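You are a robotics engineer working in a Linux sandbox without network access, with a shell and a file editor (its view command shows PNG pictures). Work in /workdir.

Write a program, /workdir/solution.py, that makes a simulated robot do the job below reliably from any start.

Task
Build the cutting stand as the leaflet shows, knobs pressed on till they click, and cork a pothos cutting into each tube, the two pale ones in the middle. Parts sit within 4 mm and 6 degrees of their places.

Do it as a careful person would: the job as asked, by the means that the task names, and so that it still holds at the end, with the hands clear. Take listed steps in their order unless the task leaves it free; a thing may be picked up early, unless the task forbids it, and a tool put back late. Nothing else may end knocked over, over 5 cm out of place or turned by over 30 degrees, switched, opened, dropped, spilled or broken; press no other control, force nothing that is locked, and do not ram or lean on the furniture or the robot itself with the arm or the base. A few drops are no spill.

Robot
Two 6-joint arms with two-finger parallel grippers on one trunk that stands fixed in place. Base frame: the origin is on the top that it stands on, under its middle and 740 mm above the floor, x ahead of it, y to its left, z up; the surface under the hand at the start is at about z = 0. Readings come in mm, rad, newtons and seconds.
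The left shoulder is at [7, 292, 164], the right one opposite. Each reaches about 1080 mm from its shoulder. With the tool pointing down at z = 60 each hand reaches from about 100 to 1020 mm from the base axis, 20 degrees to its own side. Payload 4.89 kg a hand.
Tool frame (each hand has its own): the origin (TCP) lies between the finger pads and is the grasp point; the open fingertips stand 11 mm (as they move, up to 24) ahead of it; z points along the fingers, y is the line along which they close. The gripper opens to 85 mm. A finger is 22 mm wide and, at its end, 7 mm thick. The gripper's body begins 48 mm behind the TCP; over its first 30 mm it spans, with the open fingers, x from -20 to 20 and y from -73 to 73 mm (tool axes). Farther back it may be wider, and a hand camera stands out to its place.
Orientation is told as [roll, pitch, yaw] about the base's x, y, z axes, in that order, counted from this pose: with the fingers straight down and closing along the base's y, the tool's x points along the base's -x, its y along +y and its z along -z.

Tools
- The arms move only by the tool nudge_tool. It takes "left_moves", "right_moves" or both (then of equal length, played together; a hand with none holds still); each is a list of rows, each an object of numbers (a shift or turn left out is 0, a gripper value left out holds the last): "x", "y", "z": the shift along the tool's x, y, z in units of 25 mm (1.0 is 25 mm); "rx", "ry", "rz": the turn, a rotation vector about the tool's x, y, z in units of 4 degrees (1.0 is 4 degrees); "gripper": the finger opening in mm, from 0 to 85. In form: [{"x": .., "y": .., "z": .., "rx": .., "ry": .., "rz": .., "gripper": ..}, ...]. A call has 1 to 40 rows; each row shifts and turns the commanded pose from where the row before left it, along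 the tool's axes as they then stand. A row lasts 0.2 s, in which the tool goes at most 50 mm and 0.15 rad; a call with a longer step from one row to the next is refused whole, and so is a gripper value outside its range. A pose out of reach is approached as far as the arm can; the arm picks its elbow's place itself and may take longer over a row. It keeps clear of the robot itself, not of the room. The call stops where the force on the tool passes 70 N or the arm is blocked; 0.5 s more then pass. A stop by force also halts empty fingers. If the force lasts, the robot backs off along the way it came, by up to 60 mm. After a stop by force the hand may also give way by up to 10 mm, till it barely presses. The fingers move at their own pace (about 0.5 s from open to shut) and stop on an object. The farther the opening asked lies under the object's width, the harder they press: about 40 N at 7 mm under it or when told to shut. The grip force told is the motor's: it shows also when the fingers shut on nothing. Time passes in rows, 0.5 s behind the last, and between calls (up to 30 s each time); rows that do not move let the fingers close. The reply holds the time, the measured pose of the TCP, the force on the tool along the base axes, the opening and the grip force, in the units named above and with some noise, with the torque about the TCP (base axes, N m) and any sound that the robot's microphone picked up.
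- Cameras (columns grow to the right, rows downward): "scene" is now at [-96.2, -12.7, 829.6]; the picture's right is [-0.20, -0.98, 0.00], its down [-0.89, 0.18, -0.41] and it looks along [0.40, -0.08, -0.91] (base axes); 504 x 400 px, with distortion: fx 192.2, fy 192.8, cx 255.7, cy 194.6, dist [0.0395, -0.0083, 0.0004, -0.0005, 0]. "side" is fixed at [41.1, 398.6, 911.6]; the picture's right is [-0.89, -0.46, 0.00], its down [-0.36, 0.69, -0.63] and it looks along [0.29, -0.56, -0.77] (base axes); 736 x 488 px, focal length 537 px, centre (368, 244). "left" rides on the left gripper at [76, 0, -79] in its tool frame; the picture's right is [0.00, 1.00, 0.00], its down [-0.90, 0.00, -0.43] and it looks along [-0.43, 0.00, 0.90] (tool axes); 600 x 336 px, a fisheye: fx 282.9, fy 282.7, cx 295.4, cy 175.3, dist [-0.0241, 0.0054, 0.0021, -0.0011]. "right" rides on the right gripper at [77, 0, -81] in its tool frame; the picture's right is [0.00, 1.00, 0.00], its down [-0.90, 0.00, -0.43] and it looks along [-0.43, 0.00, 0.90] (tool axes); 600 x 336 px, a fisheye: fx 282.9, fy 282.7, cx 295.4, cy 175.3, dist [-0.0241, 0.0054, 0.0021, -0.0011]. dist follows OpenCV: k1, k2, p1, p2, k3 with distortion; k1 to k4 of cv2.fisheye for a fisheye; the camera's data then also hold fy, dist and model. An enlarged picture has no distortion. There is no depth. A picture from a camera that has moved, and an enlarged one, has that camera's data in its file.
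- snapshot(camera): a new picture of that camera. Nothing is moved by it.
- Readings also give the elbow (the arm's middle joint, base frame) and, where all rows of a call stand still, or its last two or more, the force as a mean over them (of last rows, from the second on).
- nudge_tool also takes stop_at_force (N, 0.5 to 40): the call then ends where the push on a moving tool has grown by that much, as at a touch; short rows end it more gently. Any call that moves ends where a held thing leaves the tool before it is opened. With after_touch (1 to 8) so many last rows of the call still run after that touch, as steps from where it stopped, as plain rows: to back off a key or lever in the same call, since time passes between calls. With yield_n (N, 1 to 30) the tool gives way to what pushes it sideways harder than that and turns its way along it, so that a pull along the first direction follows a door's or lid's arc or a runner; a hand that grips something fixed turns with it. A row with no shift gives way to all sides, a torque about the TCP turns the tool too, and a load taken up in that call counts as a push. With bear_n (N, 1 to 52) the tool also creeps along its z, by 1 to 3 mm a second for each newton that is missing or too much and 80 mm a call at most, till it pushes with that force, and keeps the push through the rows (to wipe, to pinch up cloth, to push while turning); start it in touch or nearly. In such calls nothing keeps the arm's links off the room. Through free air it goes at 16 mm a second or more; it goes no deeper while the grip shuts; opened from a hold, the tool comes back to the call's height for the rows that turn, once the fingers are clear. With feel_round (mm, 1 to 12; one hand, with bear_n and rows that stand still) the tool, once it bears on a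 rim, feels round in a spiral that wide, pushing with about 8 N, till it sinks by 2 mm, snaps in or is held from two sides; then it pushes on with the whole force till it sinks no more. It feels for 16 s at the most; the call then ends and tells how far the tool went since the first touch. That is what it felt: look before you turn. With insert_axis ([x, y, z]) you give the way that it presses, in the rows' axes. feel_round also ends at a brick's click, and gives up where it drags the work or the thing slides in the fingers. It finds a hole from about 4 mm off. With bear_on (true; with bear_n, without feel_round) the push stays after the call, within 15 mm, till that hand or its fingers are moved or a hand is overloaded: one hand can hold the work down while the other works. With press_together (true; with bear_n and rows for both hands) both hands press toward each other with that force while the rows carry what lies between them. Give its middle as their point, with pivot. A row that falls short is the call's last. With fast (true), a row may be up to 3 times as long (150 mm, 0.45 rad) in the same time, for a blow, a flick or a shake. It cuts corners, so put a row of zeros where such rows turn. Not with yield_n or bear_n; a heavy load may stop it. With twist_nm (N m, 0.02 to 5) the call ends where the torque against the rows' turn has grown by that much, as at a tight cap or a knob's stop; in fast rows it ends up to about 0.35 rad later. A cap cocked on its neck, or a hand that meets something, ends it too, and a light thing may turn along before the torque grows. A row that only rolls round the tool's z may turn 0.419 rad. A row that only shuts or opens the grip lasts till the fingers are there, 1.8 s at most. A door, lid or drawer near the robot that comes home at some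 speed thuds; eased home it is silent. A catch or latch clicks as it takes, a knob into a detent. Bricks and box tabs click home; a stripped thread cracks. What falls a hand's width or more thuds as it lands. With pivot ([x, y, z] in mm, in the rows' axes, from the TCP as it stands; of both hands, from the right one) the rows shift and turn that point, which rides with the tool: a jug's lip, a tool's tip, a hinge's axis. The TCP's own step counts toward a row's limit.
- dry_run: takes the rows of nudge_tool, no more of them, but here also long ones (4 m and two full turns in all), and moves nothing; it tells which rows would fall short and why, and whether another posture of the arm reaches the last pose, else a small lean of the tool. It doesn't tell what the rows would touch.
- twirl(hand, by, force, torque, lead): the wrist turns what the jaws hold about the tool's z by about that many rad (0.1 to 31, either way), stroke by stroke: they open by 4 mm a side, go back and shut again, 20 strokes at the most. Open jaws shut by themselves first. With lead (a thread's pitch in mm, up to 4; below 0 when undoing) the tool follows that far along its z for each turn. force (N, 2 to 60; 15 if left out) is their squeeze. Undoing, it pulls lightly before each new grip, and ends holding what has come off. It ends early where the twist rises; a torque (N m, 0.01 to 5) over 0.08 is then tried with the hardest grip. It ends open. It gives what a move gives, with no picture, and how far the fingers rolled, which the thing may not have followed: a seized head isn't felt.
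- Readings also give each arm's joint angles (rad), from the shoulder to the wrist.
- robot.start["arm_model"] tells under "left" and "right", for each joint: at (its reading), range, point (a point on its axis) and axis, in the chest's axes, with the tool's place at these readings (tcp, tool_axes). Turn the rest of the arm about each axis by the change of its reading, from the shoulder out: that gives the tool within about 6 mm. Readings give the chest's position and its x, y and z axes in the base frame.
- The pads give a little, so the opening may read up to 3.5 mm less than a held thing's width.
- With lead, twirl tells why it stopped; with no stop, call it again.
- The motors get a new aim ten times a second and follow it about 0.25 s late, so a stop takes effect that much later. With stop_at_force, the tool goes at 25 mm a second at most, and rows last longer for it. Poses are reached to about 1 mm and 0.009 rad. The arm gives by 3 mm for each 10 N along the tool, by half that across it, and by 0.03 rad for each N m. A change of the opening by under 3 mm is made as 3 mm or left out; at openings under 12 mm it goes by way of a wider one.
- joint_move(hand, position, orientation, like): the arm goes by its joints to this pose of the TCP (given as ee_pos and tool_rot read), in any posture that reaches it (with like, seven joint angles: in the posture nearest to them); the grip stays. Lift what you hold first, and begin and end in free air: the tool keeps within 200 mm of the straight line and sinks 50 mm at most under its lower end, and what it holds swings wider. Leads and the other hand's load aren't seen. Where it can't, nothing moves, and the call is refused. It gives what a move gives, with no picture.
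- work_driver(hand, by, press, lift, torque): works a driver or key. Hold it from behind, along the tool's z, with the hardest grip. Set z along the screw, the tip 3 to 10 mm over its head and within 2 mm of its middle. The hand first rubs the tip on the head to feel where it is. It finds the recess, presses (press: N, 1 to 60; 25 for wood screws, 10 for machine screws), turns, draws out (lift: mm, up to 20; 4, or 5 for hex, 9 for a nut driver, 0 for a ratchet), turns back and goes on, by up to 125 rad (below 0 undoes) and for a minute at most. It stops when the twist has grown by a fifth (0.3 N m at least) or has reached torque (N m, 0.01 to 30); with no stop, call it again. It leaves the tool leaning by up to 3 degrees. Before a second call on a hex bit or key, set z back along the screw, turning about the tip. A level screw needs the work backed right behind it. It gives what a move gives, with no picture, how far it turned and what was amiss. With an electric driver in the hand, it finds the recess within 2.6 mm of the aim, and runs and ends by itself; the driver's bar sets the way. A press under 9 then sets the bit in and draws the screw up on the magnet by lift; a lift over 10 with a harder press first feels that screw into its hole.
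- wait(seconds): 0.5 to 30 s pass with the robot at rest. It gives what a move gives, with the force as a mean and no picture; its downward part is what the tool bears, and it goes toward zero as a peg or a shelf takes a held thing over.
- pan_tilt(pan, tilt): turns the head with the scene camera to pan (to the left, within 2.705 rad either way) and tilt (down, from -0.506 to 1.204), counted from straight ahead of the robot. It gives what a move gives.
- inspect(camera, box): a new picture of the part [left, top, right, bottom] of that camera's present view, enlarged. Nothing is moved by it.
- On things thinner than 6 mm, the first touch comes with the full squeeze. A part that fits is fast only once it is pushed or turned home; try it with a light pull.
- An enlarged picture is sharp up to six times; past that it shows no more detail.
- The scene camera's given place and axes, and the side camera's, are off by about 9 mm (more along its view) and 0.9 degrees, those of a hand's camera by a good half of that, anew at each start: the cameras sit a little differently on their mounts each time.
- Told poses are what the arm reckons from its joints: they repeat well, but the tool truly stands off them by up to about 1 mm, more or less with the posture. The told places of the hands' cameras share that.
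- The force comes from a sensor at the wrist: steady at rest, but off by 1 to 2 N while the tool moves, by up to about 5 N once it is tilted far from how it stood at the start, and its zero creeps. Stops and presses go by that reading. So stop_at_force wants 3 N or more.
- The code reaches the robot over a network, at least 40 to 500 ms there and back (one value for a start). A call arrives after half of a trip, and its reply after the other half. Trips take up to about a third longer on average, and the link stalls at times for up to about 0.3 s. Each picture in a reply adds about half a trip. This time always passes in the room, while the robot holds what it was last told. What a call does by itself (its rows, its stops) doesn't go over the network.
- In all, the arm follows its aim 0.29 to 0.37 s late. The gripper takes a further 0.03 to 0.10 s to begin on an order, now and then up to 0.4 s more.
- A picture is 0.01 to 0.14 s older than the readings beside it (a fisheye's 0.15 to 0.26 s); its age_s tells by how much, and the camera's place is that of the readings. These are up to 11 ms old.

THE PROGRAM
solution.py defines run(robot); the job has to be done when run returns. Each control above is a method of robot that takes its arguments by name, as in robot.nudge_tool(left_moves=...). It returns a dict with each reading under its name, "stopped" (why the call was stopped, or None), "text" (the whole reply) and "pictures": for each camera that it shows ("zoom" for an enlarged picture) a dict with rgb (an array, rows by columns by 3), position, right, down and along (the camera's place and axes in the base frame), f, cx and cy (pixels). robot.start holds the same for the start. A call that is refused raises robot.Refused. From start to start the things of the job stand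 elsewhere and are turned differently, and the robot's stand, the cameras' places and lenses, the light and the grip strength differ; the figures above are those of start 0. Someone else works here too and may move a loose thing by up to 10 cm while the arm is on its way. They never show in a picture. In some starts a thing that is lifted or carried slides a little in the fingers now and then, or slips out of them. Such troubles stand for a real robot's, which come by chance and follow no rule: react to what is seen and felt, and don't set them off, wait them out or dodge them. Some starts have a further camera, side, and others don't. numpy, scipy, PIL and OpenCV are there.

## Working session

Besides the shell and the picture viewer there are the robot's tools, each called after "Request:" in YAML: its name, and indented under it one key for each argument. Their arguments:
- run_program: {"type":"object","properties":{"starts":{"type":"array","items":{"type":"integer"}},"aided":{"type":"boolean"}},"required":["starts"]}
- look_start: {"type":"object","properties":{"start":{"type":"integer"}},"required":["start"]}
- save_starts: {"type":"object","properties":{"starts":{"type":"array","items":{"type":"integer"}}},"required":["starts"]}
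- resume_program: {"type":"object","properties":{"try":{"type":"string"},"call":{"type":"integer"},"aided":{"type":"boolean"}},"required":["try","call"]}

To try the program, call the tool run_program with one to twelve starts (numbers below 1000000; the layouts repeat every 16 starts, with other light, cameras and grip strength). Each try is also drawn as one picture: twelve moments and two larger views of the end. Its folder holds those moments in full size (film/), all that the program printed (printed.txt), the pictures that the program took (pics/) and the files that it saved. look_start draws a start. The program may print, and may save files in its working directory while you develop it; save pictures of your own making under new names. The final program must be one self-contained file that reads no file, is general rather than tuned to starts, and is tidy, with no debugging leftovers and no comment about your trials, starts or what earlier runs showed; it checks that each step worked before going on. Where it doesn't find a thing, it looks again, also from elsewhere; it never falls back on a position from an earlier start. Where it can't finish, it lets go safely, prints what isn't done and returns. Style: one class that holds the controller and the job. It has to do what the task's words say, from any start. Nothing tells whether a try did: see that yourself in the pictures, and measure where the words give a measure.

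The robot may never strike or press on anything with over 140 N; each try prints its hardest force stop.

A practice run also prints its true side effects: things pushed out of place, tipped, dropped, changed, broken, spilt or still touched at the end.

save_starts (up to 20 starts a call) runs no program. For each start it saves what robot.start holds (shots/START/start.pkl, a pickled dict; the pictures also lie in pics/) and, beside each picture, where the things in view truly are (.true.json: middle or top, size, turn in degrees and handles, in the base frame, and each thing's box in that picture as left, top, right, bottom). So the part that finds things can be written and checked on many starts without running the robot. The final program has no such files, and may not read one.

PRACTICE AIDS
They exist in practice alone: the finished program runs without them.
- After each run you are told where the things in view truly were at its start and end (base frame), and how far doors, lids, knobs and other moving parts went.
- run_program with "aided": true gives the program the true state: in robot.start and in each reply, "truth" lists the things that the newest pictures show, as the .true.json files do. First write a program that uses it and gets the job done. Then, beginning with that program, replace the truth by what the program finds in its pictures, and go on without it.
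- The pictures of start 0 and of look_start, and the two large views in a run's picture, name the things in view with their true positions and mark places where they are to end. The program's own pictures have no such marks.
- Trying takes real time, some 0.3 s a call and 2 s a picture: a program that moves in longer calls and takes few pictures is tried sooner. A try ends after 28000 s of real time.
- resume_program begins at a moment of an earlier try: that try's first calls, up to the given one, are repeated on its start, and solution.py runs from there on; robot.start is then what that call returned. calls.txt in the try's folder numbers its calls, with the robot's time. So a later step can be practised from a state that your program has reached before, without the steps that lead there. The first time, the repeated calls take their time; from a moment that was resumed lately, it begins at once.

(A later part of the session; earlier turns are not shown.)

```bash
cd /workdir && cat dev/p3_parts.py dev/p4_find.py
```

```text
# ---------------------------------------------------------------- the parts

def stencil(solids, z, bores=()):
    """Points (x, y, z, weight) that count for the solids' plan, and against a band round it and the bores in it."""
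    low = np.vstack(solids).min(0)[:2] - 12
    size = np.ceil(np.vstack(solids).max(0)[:2] + 12 - low).astype(int)
    plan = np.zeros(size[::-1], np.uint8)
    for solid in solids:
        cv2.fillConvexPoly(plan, cv2.convexHull(np.round(solid[:, :2] - low).astype(np.int32)), 1)
    for x, diameter in bores:
        cv2.circle(plan, tuple(np.round((x, 0) - low).astype(int)), int(diameter / 2), 0, -1)
    inside = np.exp(-ndimage.distance_transform_edt(plan) / 15) * plan
    outside = (ndimage.distance_transform_edt(1 - plan) < 10) * (1 - plan)
    weight = (inside / inside.sum() - outside / outside.sum())
    rows, columns = np.nonzero(weight)
    return np.column_stack([columns + low[0], rows + low[1], z + 0 * rows, weight[rows, columns]])


def board(colour, length, width, heights, bores, slots=()):
    """A level board with holes in a row. Its x runs along it; z = 0 is the top that it stands on."""
    solids, top = [brick((-length / 2, length / 2), (-width / 2, width / 2), heights)], heights[1]
    edges = [oblong(0, 0, length, width, top)] + [bore(x, 0, diameter, top) for x, diameter in bores]
    edges += [oblong(x, 0, 12.4, 26.4, top, hole=True) for x in slots]
    return SimpleNamespace(tint=colour, solids=solids, edges=np.vstack(edges),
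                           rests=[SimpleNamespace(pose=np.eye(4), period=180, probe=stencil(solids, top, bores))])


def loose(colour, solids, rests):
    """A small part, with the ways it can lie: (turn, height of its origin, degrees after which it looks the same)."""
    ways = []
    for axes, height, period in rests:
        T = pose(height * Z, axes)
        lying = [carry(T, solid) for solid in solids]
        ways.append(SimpleNamespace(pose=T, period=period, probe=stencil(lying, 0.7 * np.vstack(lying)[:, 2].max())))
    return SimpleNamespace(tint=colour, solids=solids, rests=ways)


def boxes(shape, T):
    """The shape's solids as obstacles."""
    blocks = []
    for solid in shape.solids:
        half = np.ptp(solid, axis=0) / 2
        rounding = 0.7 * half.min() * (len(solid) > 8)
        blocks.append(block(T @ pose(solid.min(0) + half), half - rounding, rounding))
    return blocks


SOCKETS = (-99.0, -33.0, 33.0, 99.0)
POSTS = (-155.0, 155.0)
RACK_HOLES = (-84.0, -28.0, 28.0, 84.0)
HOLDER_HOLES = (-108.0, -36.0, 36.0, 108.0)

PLINTH = board("walnut", 360, 90, (0, 28), [(x, 26.3) for x in SOCKETS], POSTS)
RAIL = board("walnut", 350, 46, (0, 15), [(x, 26.8) for x in SOCKETS] + [(x, 11.1) for x in POSTS])
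RACK = loose("pine", [brick((-115, 115), (-35, 35), (0, 42))], [(np.eye(3), 0, 180)])
HOLDER = loose("pine", [brick((-150, 150), (-25, 25), (92, 102)), brick((-150, 150), (-35, 35), (0, 8)),
                        brick((-150, -138), (-25, 25), (8, 92)), brick((138, 150), (-25, 25), (8, 92))],
               [(np.eye(3), 0, 180)])

# An upright's origin is the middle of the shoulder round its tenon; z runs to the pin.
UPRIGHT = loose("beech", [brick((-9, 9), (-18, 18), (0, 85)), brick((-5.8, 5.8), (-12.8, 12.8), (-16, 0)),
                          lathe((85, 5), (107, 5), (111, 3.5))],
                [(turn(Y, 90), 9, 360), (turn(X, 90), 18, 360)])
# A knob's origin is the mouth of its bore.
KNOB = loose("brass", [lathe((0, 10.1), (16, 11.2), (24, 10))], [(np.eye(3), 0, 1), (turn(Y, 90), 12, 180)])
TUBE = SimpleNamespace(solids=[lathe((0, 12.5), (145, 12.5))])
# A cutting's origin is the underside of its cork's head; z runs to the leaves.
CORK = SimpleNamespace(tint="cork", solids=[lathe((0, 13.5), (15.5, 13.5)), lathe((0, 9.2), (-7.5, 9.2), (-13.5, 7.5))])
HEAD = SimpleNamespace(tint="cork", solids=CORK.solids[:1])

# The leaflet leans back on its stand. Its origin is the middle of the sheet's foot; x runs level to the back.
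LEAFLET_SLOPE = np.array([np.sin(np.radians(30)), 0, np.cos(np.radians(30))])
LEAFLET = SimpleNamespace(tint="paper", rests=[SimpleNamespace(pose=np.eye(4), period=360, probe=np.array(
    [(x, y, 0, np.sign(x) / 280) for x in (-8, -4, 4, 8) for y in range(-207, 210, 6)]
    + [(*(z / LEAFLET_SLOPE[2] * LEAFLET_SLOPE + x * X + s * (210 - y) * Y), np.sign(y) / 60)
       for z in (20, 50, 80) for x in range(-6, 7, 3) for s in (-1, 1) for y in (-8, 5)]))])


def leaflet_blocks(T):
    sheet = pose(153 * LEAFLET_SLOPE - 3 * X, axes_along(LEAFLET_SLOPE))
    return [block(T @ sheet, (1, 210, 153), 4), block(T @ pose((170, 0, 132)), (20, 60, 132)), block(T @ pose(95 * X), (95, 210, 4))]


def other_kit_blocks(T):
    """A second leaflet, and the parts of its kit, which lie before it and to its left."""
    return leaflet_blocks(T) + [block(T @ pose((-175, 150, 0)), (160, 330, 22)), block(T @ pose((-150, 300, 0)), (150, 200, 130))]


def grasp_set(width, rolls, tilt, point, past, cost, far_camera=0.0, spares=(11, 4.5)):
    """Ways to take a part across this width, each from all the rolls about the part's z.

    The tool leans by tilt from the part's -z and its fingertips end so far past the point. Having the camera on
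    the part's upper side costs far_camera, and opening the fingers by little costs something too.
    """
    toward, ways = turn(Y, -tilt) @ -Z, []
    for side, spare in itertools.product((1, -1), spares):
        G = pose(point + (past - fingertip(width)) * toward, np.column_stack([np.cross(side * Y, toward), side * Y, toward]))
        ways.append(SimpleNamespace(poses=np.stack([flat_pose(0, 0, 0, roll) @ G for roll in rolls]), width=width,
                                    opening=width + 2 * spare, cost=cost + far_camera * (side < 0) + 0.3 * (spare < 8)))
    return ways


def round_grasps(width, top):
    """Ways to take the last 18 mm of a round part."""
    options = ((0, 13, 0), (20, 9.5, 0.2), (40, 7.5, 0.5), (60, 7, 0.8), (75, 8, 0.9), (90, 9.5, 1))
    return [way for tilt, past, cost in options for way in grasp_set(width, ALL_ROUND, tilt, (top - 5) * Z, past, cost, 0.2)]


def filling(solids):
    """Balls that fill the solids."""
    balls = []
    for solid in solids:
        low, high = solid.min(0), solid.max(0)
        radius = (high - low).min() / 2
        rows = [np.linspace(a + radius, b - radius, int(np.ceil((b - a) / radius / 2 - 0.01))) for a, b in zip(low, high)]
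        balls += [(*centre, radius) for centre in itertools.product(*rows)]
    return np.array(balls)


def cutting_blocks(T):
    """Cork, plug, stem, stalks and leaves; a cutting that lies has its widest leaves spread level."""
    rods = ((6, 9.5, 13.5), (-6, -4, 9.2), (-86, -13, 2.5), (16, 40, 5), (60, 73, 23 + 9 * ramp(T[2, 2], 0.3, 0.6)))
    return [rod(carry(T, a * Z), carry(T, b * Z), radius) for a, b, radius in rods]


def kind(shape, count=1, grasps=(), rolls=(0, 180), entry=0, closing=(), balls=None, rests=None):
    """A sort of thing: how many there are, how it is taken, and by which turns about its z it looks the same.

    entry is how deep it goes into its seat; the fingers close on it in steps, so far under its width.
    """
    return SimpleNamespace(shape=shape, count=count, grasps=grasps, entry=entry, closing=closing,
                           rolls=np.stack([flat_pose(0, 0, 0, roll) for roll in rolls]),
                           rests=rests or [rest.pose for rest in shape.rests],
                           balls=filling(shape.solids) if balls is None else np.array(balls, float))


ALL_ROUND = range(0, 360, 15)
UPRIGHT_GRASPS = [
    way for tilt, cost in ((50, 0.2), (60, 0), (72, 0), (90, 0.1)) for height, extra in ((52, 0), (66, 0.1))
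    for width, rolls, half in ((36, (0, 180), 9), (18, (90, 270), 14))
    for way in grasp_set(width, rolls, tilt, height * Z, half - 2.5 - 11 * np.cos(np.radians(tilt)), cost + extra, 0.6)]
RAIL_GRASPS = [
    way for tilt in (0, 15, 30) for x in (0, -16, 16, -66, 66)
    for way in grasp_set(46, (0, 180), tilt, (x, 0, 2.5 + 11 * np.sin(np.radians(tilt))), 0, tilt / 60 + abs(x) / 80)]
CUTTING_GRASPS = [
    way for tilt, cost in ((55, 0.5), (62, 0.1), (68, 0), (78, 0), (90, 0.1), (110, 0.6), (135, 0.9))
    for past, shallow in ((10.5, 0), (8, 0.1), (4.5, 0.8))
    for way in grasp_set(27, ALL_ROUND, tilt, 8 * Z, past, cost + shallow, 0.5)]
ASTRIDE_STEM = [way for tilt in (55, 70, 85, 100, 120) for z, cost in ((-28, 0), (-42, 0.3), (-62, 0.8))
                for way in grasp_set(14, ALL_ROUND, tilt, z * Z, 5, cost, spares=[0])]
CUTTING_BALLS = [(0, 0, 7.5, 13.5), (0, 0, -6, 9), (0, 0, 26, 6), (0, 0, 48, 16), (0, 0, 68, 23),
                 *((0, 0, z, 2.5) for z in range(-86, -15, 7))]

KINDS = {
    "plinth": kind(PLINTH), "holder": kind(HOLDER), "rack": kind(RACK),
    "upright": kind(UPRIGHT, 2, UPRIGHT_GRASPS, entry=16, closing=[8]),
    "rail": kind(RAIL, 1, RAIL_GRASPS, entry=26, closing=[8]),
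    "knob": kind(KNOB, 2, round_grasps(24, 24), ALL_ROUND, entry=11, closing=[8]),
    "tube": kind(TUBE, 4, round_grasps(25, 145), ALL_ROUND, entry=118, closing=[5], rests=[pose(12.5 * Z, turn(Y, 90))]),
    # A cork is soft: the fingers stop at the first step at which they feel it.
    "cutting": kind(CORK, 4, CUTTING_GRASPS, ALL_ROUND, entry=88, closing=[-6, -3, 0.2, 3.5], balls=CUTTING_BALLS,
                    rests=[pose(17 * Z, turn(Y, 83))]),
}

# The leaflet's steps: the sort of part, its seat on the plinth and, of a cutting, its shade.
STEPS = ([("upright", pose((x, 0, 28)), None) for x in POSTS] + [("rail", pose(113 * Z), None)]
         + [("knob", pose((x, 0, 128)), None) for x in POSTS] + [("tube", pose((x, 0, 10)), None) for x in SOCKETS]
         + [("cutting", pose((x, 0, 155)), shade) for x, shade in zip(SOCKETS[::-1], ("dark", "pale", "pale", "dark"))])


# ---------------------------------------------------------------- finding things

TABLE = ((-110, 760), (-640, 520))
CELL = 3.0


def ground(area, z=0.0):
    """The points of a level grid over the area, as rows along x by columns along y."""
    x, y = np.meshgrid(np.arange(*area[0], CELL), np.arange(*area[1], CELL), indexing="ij")
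    return np.stack([x, y, z + 0 * x], axis=2)


CELLS = ground(TABLE, 18)[::7, ::7].reshape(-1, 3)


def around(place, radius):
    return (place[0] - radius, place[0] + radius), (place[1] - radius, place[1] + radius)


def unseen_share(views):
    """For each of the top's cells, how likely these views would have missed a thing there."""
    return 0.4 ** sum((sighted(view, CELLS)[1] for view in views), np.zeros(len(CELLS)))


def matches(shape, views, area=TABLE, turns=None, height=0.0, count=1, rests=None):
    """The poses in which the shape best explains its colour in the views, as (score, pose), best first."""
    found = []
    for rest in rests or shape.rests:
        probe = rest.probe
        extent = np.linalg.norm(probe[:, :2], axis=1).max()
        margin = int(extent / CELL) + 1
        wider = [(low - margin * CELL, high + margin * CELL) for low, high in area]
        maps = {z: tint_at(views, shape.tint, ground(wider, z + height))[0].astype(np.float32) for z in set(probe[:, 2])}
        step = min(np.degrees(5 / extent), 10)
        best, best_turn = -np.ones(next(iter(maps.values())).shape), 0
        for degrees in np.arange(*(turns or (0, rest.period)), step):
            cells = np.round(probe[:, :2] @ turn(Z, degrees)[:2, :2].T / CELL).astype(int) + margin
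            score = 0
            for z, colour in maps.items():
                level = probe[:, 2] == z
                kernel = np.bincount(cells[level] @ (2 * margin + 1, 1), probe[level, 3], (2 * margin + 1) ** 2)
                score = score + cv2.filter2D(colour, -1, kernel.reshape(2 * margin + 1, -1), borderType=cv2.BORDER_CONSTANT)
            best, best_turn = np.maximum(best, score), np.where(score > best, degrees, best_turn)
        best, best_turn = best[margin:-margin, margin:-margin], best_turn[margin:-margin, margin:-margin]
        peaks = np.argwhere(best == ndimage.maximum_filter(best, 9))
        for i, j in sorted(peaks, key=lambda at: -best[tuple(at)])[:4 * count]:
            T = flat_pose(area[0][0] + CELL * i, area[1][0] + CELL * j, height, best_turn[i, j]) @ rest.pose
            found.append((float(best[i, j]), T))
    return distinct(shape, found)[:count]


def middle_of(shape, T):
    return carry(T, shape.solids[0].mean(0)) if hasattr(shape, "solids") else T[:3, 3]


def locate(shape, views, count=1, **search):
    """The best fitting poses of the shape, as (share of its edges that agree, pose), best first."""
    fits = []
    for score, T in matches(shape, views, count=count + 3, **search):
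        if score > 0.12:
            T, share = fit(shape, T, views, ON_TOP, (14, 8, 4, 2.5), firmness=1.0)
            fits.append((share, T))
    return distinct(shape, fits)[:count]


def distinct(shape, found):
    kept = []
    for score, T in sorted(found, key=lambda match: -match[0]):
        if all(np.linalg.norm(middle_of(shape, T) - middle_of(shape, better)) > 22 for _, better in kept):
            kept.append((score, T))
    return kept


def directions(count):
    """Unit vectors spread evenly over the sphere."""
    z = 1 - (2 * np.arange(count) + 1) / count
    a = np.arange(count) * np.pi * (3 - np.sqrt(5))
    return np.column_stack([np.sqrt(1 - z * z) * np.cos(a), np.sqrt(1 - z * z) * np.sin(a), z])


def cutting_matches(views, area, top=125):
    """Poses where a cork has a thin green stem on one side and leaves on the other, as (score, pose), best first."""
    wider = [(low - 90, high + 90) for low, high in area]
    levels, corner = np.arange(0, top + 90, CELL), np.array([wider[0][0], wider[1][0], 0])

    def volume(name):
        layers = [tint_at(views, name, ground(wider, z)) for z in levels]
        return np.stack([value ** 2 * count / (count + 0.5) * (count > 1) for value, count in layers], 2).astype(np.float32)

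    def read(values, points):
        cells = np.clip(np.round((points - corner) / CELL).astype(int), 0, np.array(values.shape) - 1)
        return values[cells[..., 0], cells[..., 1], cells[..., 2]]

    green, cork = volume("stem"), ndimage.uniform_filter(volume("cork"), 5)
    leafy, thick = ndimage.maximum_filter(ndimage.uniform_filter(green, 3), 7), ndimage.uniform_filter(green, 5)
    thin = ndimage.maximum_filter(np.minimum(green, 2 * (green - thick)), 2)
    likely = (cork > 0.3) & (ndimage.maximum_filter(green, 21) > 0.3)
    likely[1::2] = likely[:, 1::2] = likely[:, :, 1::2] = likely[:, :, :2] = likely[:, :, levels > top] = False
    ways, found = directions(1500), []
    for middle in corner + CELL * np.argwhere(likely):
        way = ways[middle[2] - 90 * ways[:, 2] > -6]
        stem = read(thin, middle - way[:, None] * np.arange(24, 86, 6)[:, None]).mean(1)
        leaves = read(leafy, middle + way[:, None] * np.arange(30, 76, 15)[:, None]).mean(1)
        score = np.maximum(stem, 0) * (0.3 + leaves) * read(cork, middle[None])
        found.append((float(score.max()), pose(middle - 3 * way[score.argmax()], axes_along(way[score.argmax()]))))
    return distinct(CORK, [match for match in found if match[0] > 0.02])


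def leafiness(T, views):
    """How surely there is green where the cutting's leaves should be."""
    rings = np.stack([lathe((z, 0), (z, 7), (z, 14), (z, 21), sides=12) for z in (48, 62)])
    value, count = tint_at(views, "green", carry(T, rings))
    return float(np.mean((value * (count > 0)).max(1))) if count.any() else 0.5


def cutting_freedom(T):
    return np.column_stack([FREE[:, :3], np.vstack([np.zeros((3, 2)), T[:3, :2]])])


def fit_cutting(T, views, reaches=(8, 5, 3, 2), freedom=None, firmness=0.0):
    """The pose that lays the cork's outline and the stem on the views, and how well all agrees, from 0 to 1."""
    anchor = T
    for reach in reaches:
        T, _ = fit(CORK, T, views, cutting_freedom(T) if freedom is None else freedom, [reach],
                   lambda T, reach: [stem_marks(T, view, reach) for view in views], firmness, anchor)
    stem = [stem_marks(T, view, 1) for view in views]
    error, weight = np.concatenate([mark_errors(m, T)[0] for m in stem]), np.concatenate([m.weight for m in stem])
    along = (np.sum(weight * (np.abs(error) < 6)) + 1) / (len(weight) + 3)
    inside = tint_at(views, "cork", carry(T, lathe((-6, 5), (4, 9), (12, 9), sides=6)))[0].mean()
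    edges = max(fit(CORK, T, views, FIXED, [2])[1], 0)
    return T, float(np.sqrt(along * inside * (0.4 + 0.6 * edges) * min(1, 0.1 + 1.2 * leafiness(T, views))))


def fit_corked(T, views):
    """As fit_cutting, for a cutting that hangs by its cork in a hole, with its stem out of sight."""
    T, edges = fit(HEAD, T, views, FREE[:, :3], (7, 4, 2), firmness=3.0)
    inside = tint_at(views, "cork", carry(T, lathe((5, 7), (11, 7), sides=6)))[0].mean()
    log('    corked', round(edges, 2), round(inside, 2), round(leafiness(T, views), 2))
    return T, float(np.sqrt(inside * (0.3 + 0.7 * max(edges, 0))) * leafiness(T, views))


def same_cutting(A, B):
    """Whether two poses lean on the same cork or the same stem."""
    off = A[:3, 3] - B[:3, 3] + 6 * (A[:3, 2] - B[:3, 2])
    stem = carry(np.linalg.inv(B) @ A, np.outer((-30, -55, -80), Z))
    astray = np.linalg.norm(stem - np.outer(np.clip(stem[:, 2], -95, 60), Z), axis=1)
    return np.linalg.norm(off * (1, 1, 0.6)) < (19 if angle_between(A[:3, 2], B[:3, 2]) > 35 else 24) or np.median(astray) < 9


def find_cuttings(views, area, holes, known):
    """The cuttings in the area or in the holes, but for those at the known poses, as (agreement, pose), best first."""
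    kept = [(1, T) for T in known]
    fits = [fit_cutting(T, views)[::-1] for _, T in cutting_matches(views, area)[:32]]
    fits += [fit_corked(T, views)[::-1] for T in holes if tint_at(views, "green", carry(T, 50 * Z))[1] > 1]
    for score, T in sorted(fits, key=lambda match: -match[0]):
        if score > 0.4 and not any(same_cutting(T, better) for _, better in kept):
            kept.append((score, T))
    return kept[len(known):]


def shade_of(T, views):
    """Whether the cutting is dark or pale, by the hue of its stem and its leaves."""
    local = np.vstack([np.outer(np.arange(-80, -20, 0.5), Z), lathe((45, 4), (55, 10), (55, 20), (70, 10), sides=12)])
    hues = [[-18.0]]
    for view in views:
        uv, seen = sighted(view, carry(T, local))
        green = seen & (sample(tint(view, "green"), uv) > 0.8)
        hues.append(sample(view.maps["hue"], uv)[green])
    return "dark" if np.mean(np.concatenate(hues) < -16) > 0.5 else "pale"


def find_walls(views):
    """The blocks of the walls behind and to the right of the top, from their brown skirting."""
    brown, count = tint_at(views, "skirting", ground(((100, 900), (-850, -300))))

    def first(seen, brown, start, sign, otherwise):
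        share = np.sum(brown * seen, 1) / np.maximum(np.sum(seen, 1), 12)
        return start + sign * CELL * np.argmax(share > 0.4) if np.any(share > 0.4) else otherwise

    back = first(count[160:, 110:] > 0, brown[160:, 110:], 580, 1, 680)
    right = first(count[:150, ::-1].T[60:] > 0, brown[:150, ::-1].T[60:], -481, -1, -550)
    return wall_blocks(back, right)
```

```bash
cd /workdir && cat dev/p5_motion.py dev/p6_look.py
```

```text
# ---------------------------------------------------------------- the robot at work

APPROACH, HOVER = 50, 14


class CuttingStand:
    """The controller of both arms, and the job."""

    def __init__(self, robot):
        self.robot, self.state = robot, robot.start
        self.arms = {hand: make_arm(hand, robot.start) for hand in HANDS}
        self.aim = {hand: self.tool(hand) for hand in HANDS}
        self.opening = {hand: 85.0 for hand in HANDS}
        self.load = {hand: np.zeros((0, 4)) for hand in HANDS}
        self.mount = {hand: np.linalg.inv(self.tool(hand)) @ told_camera(robot.start["pictures"][hand]) for hand in HANDS}
        self.eye = {hand: SimpleNamespace(fix=np.eye(4), cast=None) for hand in HANDS}
        self.blocks = {"trunk": trunk_blocks(self.arms.values()), "top": [block(pose(-500 * Z), (3000, 3000, 500))],
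                       "unseen": [block(pose((510, 0, 0)), (220, 900, 200)), block(pose((680, 0, 0)), (70, 900, 268))]}
        self.rest = {hand: np.array([swing, -0.45, 1.25, 0.8, np.pi / 2, 0]) for hand, swing in zip(HANDS, (-0.5, -0.1))}
        self.random = np.random.default_rng(0)
        self.things, self.numbers, self.last_seen, self.unseen = [], itertools.count(), {}, np.ones(len(CELLS))
        self.plinth = self.holder = self.rack = self.examined = None
        self.failures = []

    # ------------------------------------------------------------ moving

    def tool(self, hand):
        axes = Rotation.from_euler("xyz", self.state[hand + "_tool_rot"]).as_matrix() @ FINGERS_DOWN
        return pose(self.state[hand + "_ee_pos"], axes)

    def force(self, hand):
        return np.array(self.state[hand + "_wrist_force"])

    def width(self, hand):
        return self.state[hand + "_grip_width"]

    def joints(self, hand):
        return joints_for(self.arms[hand], self.aim[hand][None])[0][0]

    def holds(self, hand):
        return self.state[hand + "_finger_force"] > 0.6

    def send(self, hand, poses, opening=None, **options):
        """Plays tool poses, one a row. Returns why the robot stopped early, or None."""
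        poses, stopped = np.array(poses), None
        while len(poses) and not stopped:
            now, poses = poses[:40], poses[40:]
            rows = [row_between(A, B) for A, B in zip([self.aim[hand], *now], now)]
            if opening is not None:
                rows[0]["gripper"] = self.opening[hand] = float(opening)
            self.state = self.robot.nudge_tool(**{hand + "_moves": rows}, **options)
            tool, stopped, opening = self.tool(hand), self.state["stopped"], None
            off, twist = apart(now[-1], tool)
            self.aim[hand] = tool if stopped or off > 2.5 or twist > 1.2 else now[-1].copy()
            if stopped and "left the tool" in stopped and self.holds(hand):
                passed = np.argmin([sum(apart(T, tool)) for T in now])
                poses, stopped = np.concatenate([now[max(passed, 1):], poses]), None
        return stopped

    def slide(self, hand, goal, speed=150, **options):
        """Moves the tool on a straight line, at this speed in mm a second."""
        way, twist = apart(self.aim[hand], goal)
        rows = int(np.ceil(max(way / (0.2 * speed), twist / 7, 1)))
        return self.send(hand, between(self.aim[hand], goal, np.arange(1, rows + 1) / rows), **options)

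    def grip(self, hand, opening):
        self.send(hand, [self.aim[hand]], opening)

    def settle(self, hand):
        self.send(hand, [self.aim[hand]] * 2)

    def obstacles(self, without=()):
        return [b for name, blocks in self.blocks.items() if name not in without for b in blocks]

    def obstacles_for(self, hand, without=()):
        """What a hand has to keep clear of while the other arm is at rest."""
        return self.obstacles(without) + self.arm_blocks(other(hand), self.rest[other(hand)])

    def arm_blocks(self, hand, Q):
        T, joints = arm_at(self.arms[hand], Q[None])
        blocks = [rod(a[0], b[0], radius + 20) for a, b, radius, _ in arm_rods(self.arms[hand], joints)]
        blocks += ball_blocks(T[0], self.load[hand][::len(self.load[hand]) // 12 + 1], 25)
        return blocks + [block(T[0] @ pose((20, 0, -65)), (70, 65, 85), 25)]

    def clearance(self, hand, Q, balls, blocks):
        """How far the arm and the balls on its tool stay from the blocks and the arm, for each row of joint angles."""
        T, joints = arm_at(self.arms[hand], Q)
        rods = arm_rods(self.arms[hand], joints)
        (centres, radii), at = arm_balls(rods), placed_balls(T, balls)
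        upper, wrist = rods[0][3] + rods[1][3], rods[-1][3]
        least = np.minimum(gap(at, balls[:, 3], blocks), gap(centres[:, upper:], radii[upper:] + 8, blocks))
        foreign = [b for b in blocks if not any(b is own for own in self.blocks["trunk"])]
        least = np.minimum(least, 5 * gap(centres[:, :upper], radii[:upper] + 8, foreign))
        for a, b, radius, _ in rods[:2] + rods[3:4]:
            least = np.minimum(least, rod_gap(at, balls[:, 3], a, b, radius + 10))
        for a, b, radius, _ in rods[:2]:
            least = np.minimum(least, rod_gap(centres[:, -wrist:], radii[-wrist:], a, b, radius + 12))
        return least

    def room_at(self, hand, T, balls, blocks):
        """The clearance at each of the tool poses; far below zero where a pose is out of reach."""
        Q, reached = joints_for(self.arms[hand], T)
        room = np.full(len(T), -1e3)
        if reached.any():
            room[reached] = self.clearance(hand, Q[reached], balls, blocks)
        return room

    def route(self, hand, goal, opening, tries, care=1.0):
        """Joint angles, closely spaced, along a free way to the goal pose; None if no way is found.

        Away from its ends, the way keeps more and more clear of all that is known, and high over what isn't.
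        """
        arm, ends = self.arms[hand], np.stack([self.aim[hand], goal])
        (first, last), (_, reached) = joints_for(arm, ends)
        balls = np.vstack([pad_balls(opening), hand_balls(opening), self.load[hand]])
        blocks = self.obstacles() + self.arm_blocks(other(hand), self.joints(other(hand)))
        rooms, heights = self.clearance(hand, np.stack([first, last]), balls, blocks), lowest(ends, balls)

        def free_part(a, b):
            Q = np.linspace(a, b, int(joint_span(a, b)) + 2)
            T = arm_at(arm, Q)[0]
            off = np.linalg.norm(T[:, None, :3, 3] - ends[:, :3, 3], axis=2)
            free = self.clearance(hand, Q, balls, blocks) >= np.minimum(25 * care, (rooms + 0.1 * care * off).min(1)) - 1.5
            free &= lowest(T, balls) >= care * np.minimum(140, (heights + 0.25 * off).min(1) - 15)
            free &= np.abs(joints_for(arm, T)[0] - Q).max(1) < 0.01
            return Q[:np.argmin([*free, False])]

        def waypoint(turns, corner):
            """Above the ends at first; then near the corner, or on the way from it to a posture with the hand high."""
            T = arm_at(arm, corner[None])[0]
            by = (60, 140, 260)[turns] * Z if turns < 3 else self.random.uniform((-120, -120, -20), (120, 120, 160))
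            (near,), (fine,) = joints_for(arm, shifted(T, by))
            high = self.random.uniform((-0.6, -0.4, 0.9, 0.8, 1.2, -2), (1.2, 0.5, 2.0, 2.2, 1.9, 2))
            return near if fine and (turns < 3 or turns % 2) else corner + (high - corner) * self.random.uniform(0.2, 1, 6)

        return connect(first, last, free_part, waypoint, tries) if reached and rooms[1] > -3 else None

    def travel(self, hand, goal, opening=None, alone=True, tries=120):
        """Takes the tool round everything known to the goal pose. Returns whether it got there."""
        if alone:
            self.park(other(hand))
        widest = min(max(opening or 0, self.width(hand)), 85)
        Q = self.route(hand, goal, widest, tries)
        if Q is None and tries > 50:
            Q = self.route(hand, goal, widest, tries, care=0.35)
        if Q is None:
            return False
        T = arm_at(self.arms[hand], Q)[0]
        spins = Rotation.from_matrix(T[:-1, :3, :3].transpose(0, 2, 1) @ T[1:, :3, :3]).magnitude()
        steps = np.maximum(np.linalg.norm(np.diff(T[:, :3, 3], axis=0), axis=1) / 45, spins / 0.135)
        gone = np.r_[0, np.cumsum(np.maximum(steps, np.abs(np.diff(Q, axis=0)).max(1) / 0.2) + 1e-9)]
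        rows = np.arange(int(np.ceil(gone[-1])) + 2)
        pace = np.minimum(1, np.minimum(rows + 1, len(rows) - rows) / 3)
        marks = np.cumsum(pace) / pace.sum() * gone[-1]
        poses = arm_at(self.arms[hand], np.column_stack([np.interp(marks, gone, q) for q in Q.T]))[0]
        poses[-1] = goal
        stopped = self.send(hand, [*poses, goal], opening)
        off, twist = apart(goal, self.tool(hand))
        return not stopped and off < 4 and twist < 2

    def park(self, hand):
        """Folds the arm up on its own side, if it isn't there yet."""
        rest = arm_at(self.arms[hand], self.rest[hand][None])[0][0]
        return apart(rest, self.aim[hand])[0] < 5 or self.travel(hand, rest, alone=False)


    # ------------------------------------------------------------ what is where

    def add(self, sort, T, shade=None, on=None):
        thing = SimpleNamespace(name=f"{sort} {next(self.numbers)}", sort=sort, kind=KINDS[sort], shade=shade,
                                T=None, on=None, sure=False, tries=0)
        self.things.append(thing)
        self.note(thing, T, on)
        return thing

    def note(self, thing, T, on=None):
        """Keeps where the thing is and what it sits in; what sits in it goes along. T is None while it is held."""
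        for rider in self.things:
            if rider.on is thing:
                self.note(rider, T @ np.linalg.inv(thing.T) @ rider.T, thing)
        if T is not None and thing.sort == "cutting" and on is None:
            T = pose(T[:3, 3], axes_along(T[:3, 2], Z))
            stem = carry(T, np.outer(np.arange(-85, 5, 5), Z))
            for stand, hole in self.holes():
                if T[2, 2] > 0.4 and np.linalg.norm(stem - hole[:3, 3], axis=1).min() < 14:
                    on = stand if stand is self.holder or apart(T, pose(hole[:3, 3], T[:3, :3]))[0] < 3.5 else None
        thing.T, thing.on = T, on
        if T is None:
            self.blocks[thing.name] = []
        else:
            self.blocks[thing.name] = cutting_blocks(T) if thing.sort == "cutting" else boxes(thing.kind.shape, T)

    def forget(self, thing, place):
        """Gives the thing up as lost somewhere near this place."""
        log('  FORGET', thing.name, np.round(place))
        self.things = [known for known in self.things if known is not thing]
        self.last_seen[thing.sort] = np.array(place)
        del self.blocks[thing.name]

    def all_of(self, *sorts):
        return [thing for thing in self.things if thing.sort in sorts]

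    def unfitted(self, sort, shade=None):
        """The known things of this sort and shade that aren't part of the stand yet."""
        return [thing for thing in self.all_of(sort) if thing.on is not self.plinth and shade in (None, thing.shade)]

    def holes(self):
        """Where a cutting can hang by its cork, as (the stand, the pose)."""
        mouths = [(self.plinth, tube.T @ pose(145 * Z)) for tube in self.all_of("tube") if tube.on is self.plinth]
        return [(self.holder, self.holder.T @ pose((x, 0, 102))) for x in HOLDER_HOLES] + mouths

    # ------------------------------------------------------------ looking

    def screens(self, without=()):
        """The blocks that hide what lies behind them."""
        clear = ("top", "unseen", "walls", "tube")
        return self.obstacles([*without, *(name for name in self.blocks if name.split()[0] in clear)])

    def shoot(self, hand, without=()):
        """A picture from a hand's camera, as a view in which the robot and the known things hide what they cover."""
        picture = self.robot.inspect(camera=hand, box=ZOOM)["pictures"]["zoom"]
        hidden = []
        for side in HANDS:
            centres, radii = arm_balls(arm_rods(self.arms[side], arm_at(self.arms[side], self.joints(side)[None])[1]))
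            opening = min(self.width(side), 85)
            balls = np.vstack([pad_balls(opening), hand_balls(opening)[7 * (side == hand):]])
            hidden += [np.column_stack([centres[0], radii + 12])[:-4 if side == hand else None],
                       np.column_stack([carry(self.tool(side), balls[:, :3]), balls[:, 3] + 2])]
        view = make_view(picture, self.eye[hand], hidden)
        veil(view, self.screens(without))
        return view

    def tool_for_view(self, hand, target, distance, yaw, lean=0.0, heading=0.0):
        """The tool pose from which the camera looks at the target, leaning by that much from straight down."""
        axes = turn(Z, heading) @ turn(Y, lean) @ turn(Z, yaw - heading) @ np.column_stack([Y, X, -Z])
        return pose(np.asarray(target, float) - distance * axes[:, 2], axes) @ np.linalg.inv(self.mount[hand])

    def viewpoints(self, hand, points, distance, without):
        """Tool poses with a view of the points: the poses, the directions of view and how good each view is."""
        target, arm = points.mean(0), self.arms[hand]
        slants = [(0, 0), *itertools.product((22, 42, 60, 76), range(0, 360, 30))]
        options = np.array([(far, yaw, *slant) for far in (0, 70, 160) for yaw in range(0, 360, 45) for slant in slants])
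        poses = np.stack([self.tool_for_view(hand, target, distance + far, *rest) for far, *rest in options])
        free = self.room_at(hand, poses, np.vstack([pad_balls(85), hand_balls(85)]), self.obstacles_for(hand)) > 25
        poses, options = poses[free], options[free]
        eyes, Q = (poses @ self.mount[hand])[:, :3, 3], joints_for(arm, poses)[0]
        centres, radii = arm_balls(arm_rods(arm, arm_at(arm, Q)[1])[:4])
        screens, seen = self.screens(without) + self.arm_blocks(other(hand), self.rest[other(hand)])[:7], np.zeros(len(poses))
        if len(self.load[other(hand)]):
            screens += ball_blocks(self.tool(other(hand)), hand_balls(self.width(other(hand)))[::2], 2)
        for point in points:
            seen += (hits(point, eyes - point, screens) > 1) & (rod_gap(centres, radii, eyes, point + 0 * eyes, 10) > 0)
        return poses, unit(target - eyes), seen / len(points) - options[:, 0] / 900 - (options[:, 2] / 130) ** 2

    def look(self, hand, points, count, distance=200, without=(), views=(), axis=0 * Z):
        """Adds views of the points, from well spread places, up to count; the other hand helps where this one can't.

        The views of a thin thing with this axis are across it, and spread round it.
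        """
        views, across = list(views), np.eye(3) - np.outer(axis, axis)
        for side in (hand, other(hand)):
            if len(views) >= count or len(self.load[side]) or side != hand and len(views) > 1:
                continue
            poses, ways, merit = self.viewpoints(side, points, distance, without)
            Q, merit = joints_for(self.arms[side], poses)[0], merit - 0.7 * (ways @ axis) ** 2
            for _ in range(count + 10):
                if len(views) == count or not np.any(merit > 0):
                    break
                spreads = [90 - np.abs(angle_between(ways @ across, view.told[:3, 2] @ across) - 90) for view in views]
                spread = np.min([*spreads, np.full(len(ways), 60)], 0)
                best = np.argmax(merit + spread / 70 - 0.06 * np.abs(Q - self.joints(side)).max(1) - 9 * (merit <= 0))
                if self.travel(side, poses[best], 85, tries=12):
                    views.append(self.shoot(side, without))
                    merit[angle_between(ways, ways[best]) < 12] = 0
                else:
                    merit[np.abs(Q - Q[best]).max(1) < 0.5] = 0
        return views

    def look_at(self, hand, thing, count, views=()):
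        """Adds close views of the thing, up to count."""
        distance = 300 if np.ptp(thing.kind.balls[:, 0]) > 150 else 190
        axis = thing.T[:3, 2] * (thing.sort in ("cutting", "tube"))
        return self.look(hand, self.marks_of(thing), count, distance, [thing.name], views, axis)

    # ------------------------------------------------------------ finding

    def survey(self):
        """Looks over the whole top with both hands, sets their cameras right and notes all that they show."""
        stations = {"right": ((480, -330, 520, 0), (230, -330, 520, 0), (200, -90, 520, 40), (450, -70, 520, 0),
                              (300, -20, 400, -75), (300, -20, 380, 90)),
                    "left": ((430, 100, 520, 0), (400, 320, 520, 0), (170, 220, 520, -40), (300, 20, 400, 75),
                             (300, 20, 380, -90))}
        seen = {hand: [] for hand in HANDS}
        for hand in HANDS:
            for x, y, distance, yaw in stations[hand]:
                if self.travel(hand, self.tool_for_view(hand, (x, y, 0), distance, yaw), 85):
                    seen[hand].append(self.shoot(hand))
        views = seen["left"] + seen["right"]
        boards = [(shape, matches(shape, views)[0][1]) for shape in (PLINTH, RAIL)]
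        for hand in HANDS:
            boards = list(zip((PLINTH, RAIL), calibrate(self.eye[hand], seen[hand], boards)))
        leaflet = matches(LEAFLET, views, ((380, 680), (-300, 250)), turns=(-15, 15))[0][1]
        self.blocks.update(leaflet=leaflet_blocks(leaflet), walls=find_walls(views))
        score, second = matches(LEAFLET, views, ((380, 680), (leaflet[1, 3] + 420, 800)), turns=(-9, 9))[0]
        if score > 0.2:
            self.blocks["other kit"] = other_kit_blocks(second)
        self.holder, self.rack = (self.add(sort, locate(KINDS[sort].shape, views)[0][1]) for sort in ("holder", "rack"))
        for x in RACK_HOLES:
            self.add("tube", self.rack.T @ pose((x, 0, 6)), on=self.rack)
        self.plinth = self.add("plinth", boards[0][1])
        for view in views:
            veil(view, self.screens())
        rail = self.add("rail", boards[1][1])
        self.blocks["unseen"] = [block(pose((330, -100, 0)), (400, 570, 70)), block(self.holder.T, (180, 60, 205))]
        for hand in HANDS[::-1]:
            seen[hand] += self.look(hand, self.marks_of(self.plinth), 4, 250, [self.plinth.name, rail.name])
            own = [view for view in seen[hand] if view.eye is self.eye[hand]]
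            self.note(self.plinth, calibrate(self.eye[hand], own, boards, (3, 2, 2))[0])
            if hand == "right":
                seen[hand] += self.look(hand, carry(self.holder.T, brick((-130, 0, 130), (-45, 45), [25])), 4, 340)
        views = seen["left"] + seen["right"]
        for sort in ("upright", "knob", "cutting"):
            self.discover(sort, views, TABLE)
        del self.blocks["unseen"][0]
        save_views(views, 'survey')
        for view in views:
            veil(view, self.screens())
        self.unseen = unseen_share(views)

    def discover(self, sort, views, area, least=0.5):
        """Notes the things of this sort that the views show in the area and that aren't known yet."""
        kind, known = KINDS[sort], [thing.T for thing in self.all_of(sort) if thing.T is not None]
        if sort == "cutting":
            found = find_cuttings(views, area, [hole for _, hole in self.holes()], known)
        else:
            found = [(share, T) for share, T in locate(kind.shape, views, kind.count, area=area)
                     if all(np.linalg.norm(middle_of(kind.shape, T) - middle_of(kind.shape, K)) > 22 for K in known)]
        log('  discover', sort, [(round(s, 2), fmt(T)) for s, T in found[:5]])
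        for share, T in found:
            shade = shade_of(T, views) if sort == "cutting" else None
            if share > least and sum(thing.shade == shade for thing in self.all_of(sort)) < (2 if shade else kind.count):
                self.add(sort, T, shade).sure = share > 0.75

    def search(self, sort, enough, looks=14):
        """Looks near the last place of such a thing, and where the top was seen least, till there is enough."""
        low = self.obstacles(["top", "unseen", *(thing.name for thing in self.all_of("cutting"))])
        need = self.unseen + 0.01
        if sort in self.last_seen:
            need = 0.05 * need + np.exp(-np.linalg.norm(CELLS - self.last_seen[sort], axis=1) / 120)
        need *= gap(CELLS[:, None], np.zeros(1), low + [block(b[0] @ pose(14 * Z), b[1]) for b in self.blocks["leaflet"][2:]]) > 5
        near, views = np.linalg.norm(CELLS - CELLS[:, None], axis=2) < 75, []
        for _ in range(looks):
            if enough():
                break
            patch = np.flatnonzero(near[np.argmax(near @ need)])
            points = CELLS[patch[np.argsort(-need[patch])[:16:2]]]
            log('  search', sort, np.round(points.mean(0)))
            self.blocks["unseen"].append(block(pose(points.mean(0) * (1, 1, 0)), (200, 200, 75)))
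            new = self.look(nearer_hand(points[0]), points, 3, 300)
            self.blocks["unseen"].pop()
            need *= unseen_share(new)
            need[patch] *= 0.1
            views = views[-9:] + new
            if new:
                self.discover(sort, views, around(points.mean(0), 200))
        return enough()

    def marks_of(self, thing):
        """Points of the thing that a view should show."""
        if thing.sort == "cutting":
            return carry(thing.T, np.outer((-70, -35, 4, 8, 12), Z))
        corners = np.vstack(thing.kind.shape.solids)
        return carry(thing.T, np.linspace(corners.min(0), corners.max(0), 7)[1:-1])

    def refit(self, thing, views):
        """The thing's pose by these views, and how well they agree with it."""
        if thing.sort != "cutting":
            return fit(thing.kind.shape, thing.T, views, ON_TOP, firmness=2.0)
        fits = [fit_cutting(thing.T, views, firmness=2.0)]
        if thing.on and thing.T[2, 2] > 0.97:
            fits.append(fit_corked(pose(thing.T[:3, 3]), views))
        return max(fits, key=lambda found: found[1])

    def examine(self, hand, thing):
        """Looks closely at the thing, unless that was just done, and notes where it is. Returns whether it is there."""
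        if thing is self.examined:
            return True
        self.examined = thing
        if thing.sort == "tube" and thing.on:
            self.follow(hand, thing.on)
            return True
        views = self.look_at(hand, thing, 3 if thing.sort == "cutting" else 2)
        if len(views) < 2:
            return True
        T, share = self.refit(thing, views)
        log('  examine', thing.name, fmt(T), round(share, 2), np.round(apart(T, thing.T), 1))
        if share < 0.45:
            self.forget(thing, thing.T[:3, 3])
            if thing.on is self.holder:
                self.follow(hand, self.holder)
            self.discover(thing.sort, views, around(T[:3, 3], 120))
            return False
        self.note(thing, T)
        thing.shade, thing.sure = thing.shade and shade_of(T, views), True
        if thing.sort == "cutting" and len(self.all_of("knob")) < 2:
            self.discover("knob", views, around(T[:3, 3], 80), 0.3)
        return True

    def follow(self, hand, stand):
        """Looks whether the plinth, the rack or the holder is where it was, and finds it anew if it isn't."""
        shape, without = stand.kind.shape, [stand.name]
        views = self.look_at(hand, stand, 2)
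        T, share = self.refit(stand, views) if views else (stand.T, 1)
        log('  follow', stand.name, fmt(T), round(share, 2), np.round(apart(T, stand.T), 1))
        if share < 0.5:
            without += [thing.name for thing in self.things if thing.on is stand]
            views += self.look(hand, self.marks_of(stand), 3, 480, without)
            turns = (yaw_of(stand.T) - 60, yaw_of(stand.T) + 60)
            fits = locate(shape, views, area=around(stand.T[:3, 3], 150), turns=turns)
            share, T = max([(share + 0.1, T), *fits], key=lambda match: match[0])
            log('  found', stand.name, fmt(T), round(share, 2), np.round(apart(T, stand.T), 1))
        self.note(stand, T)
```

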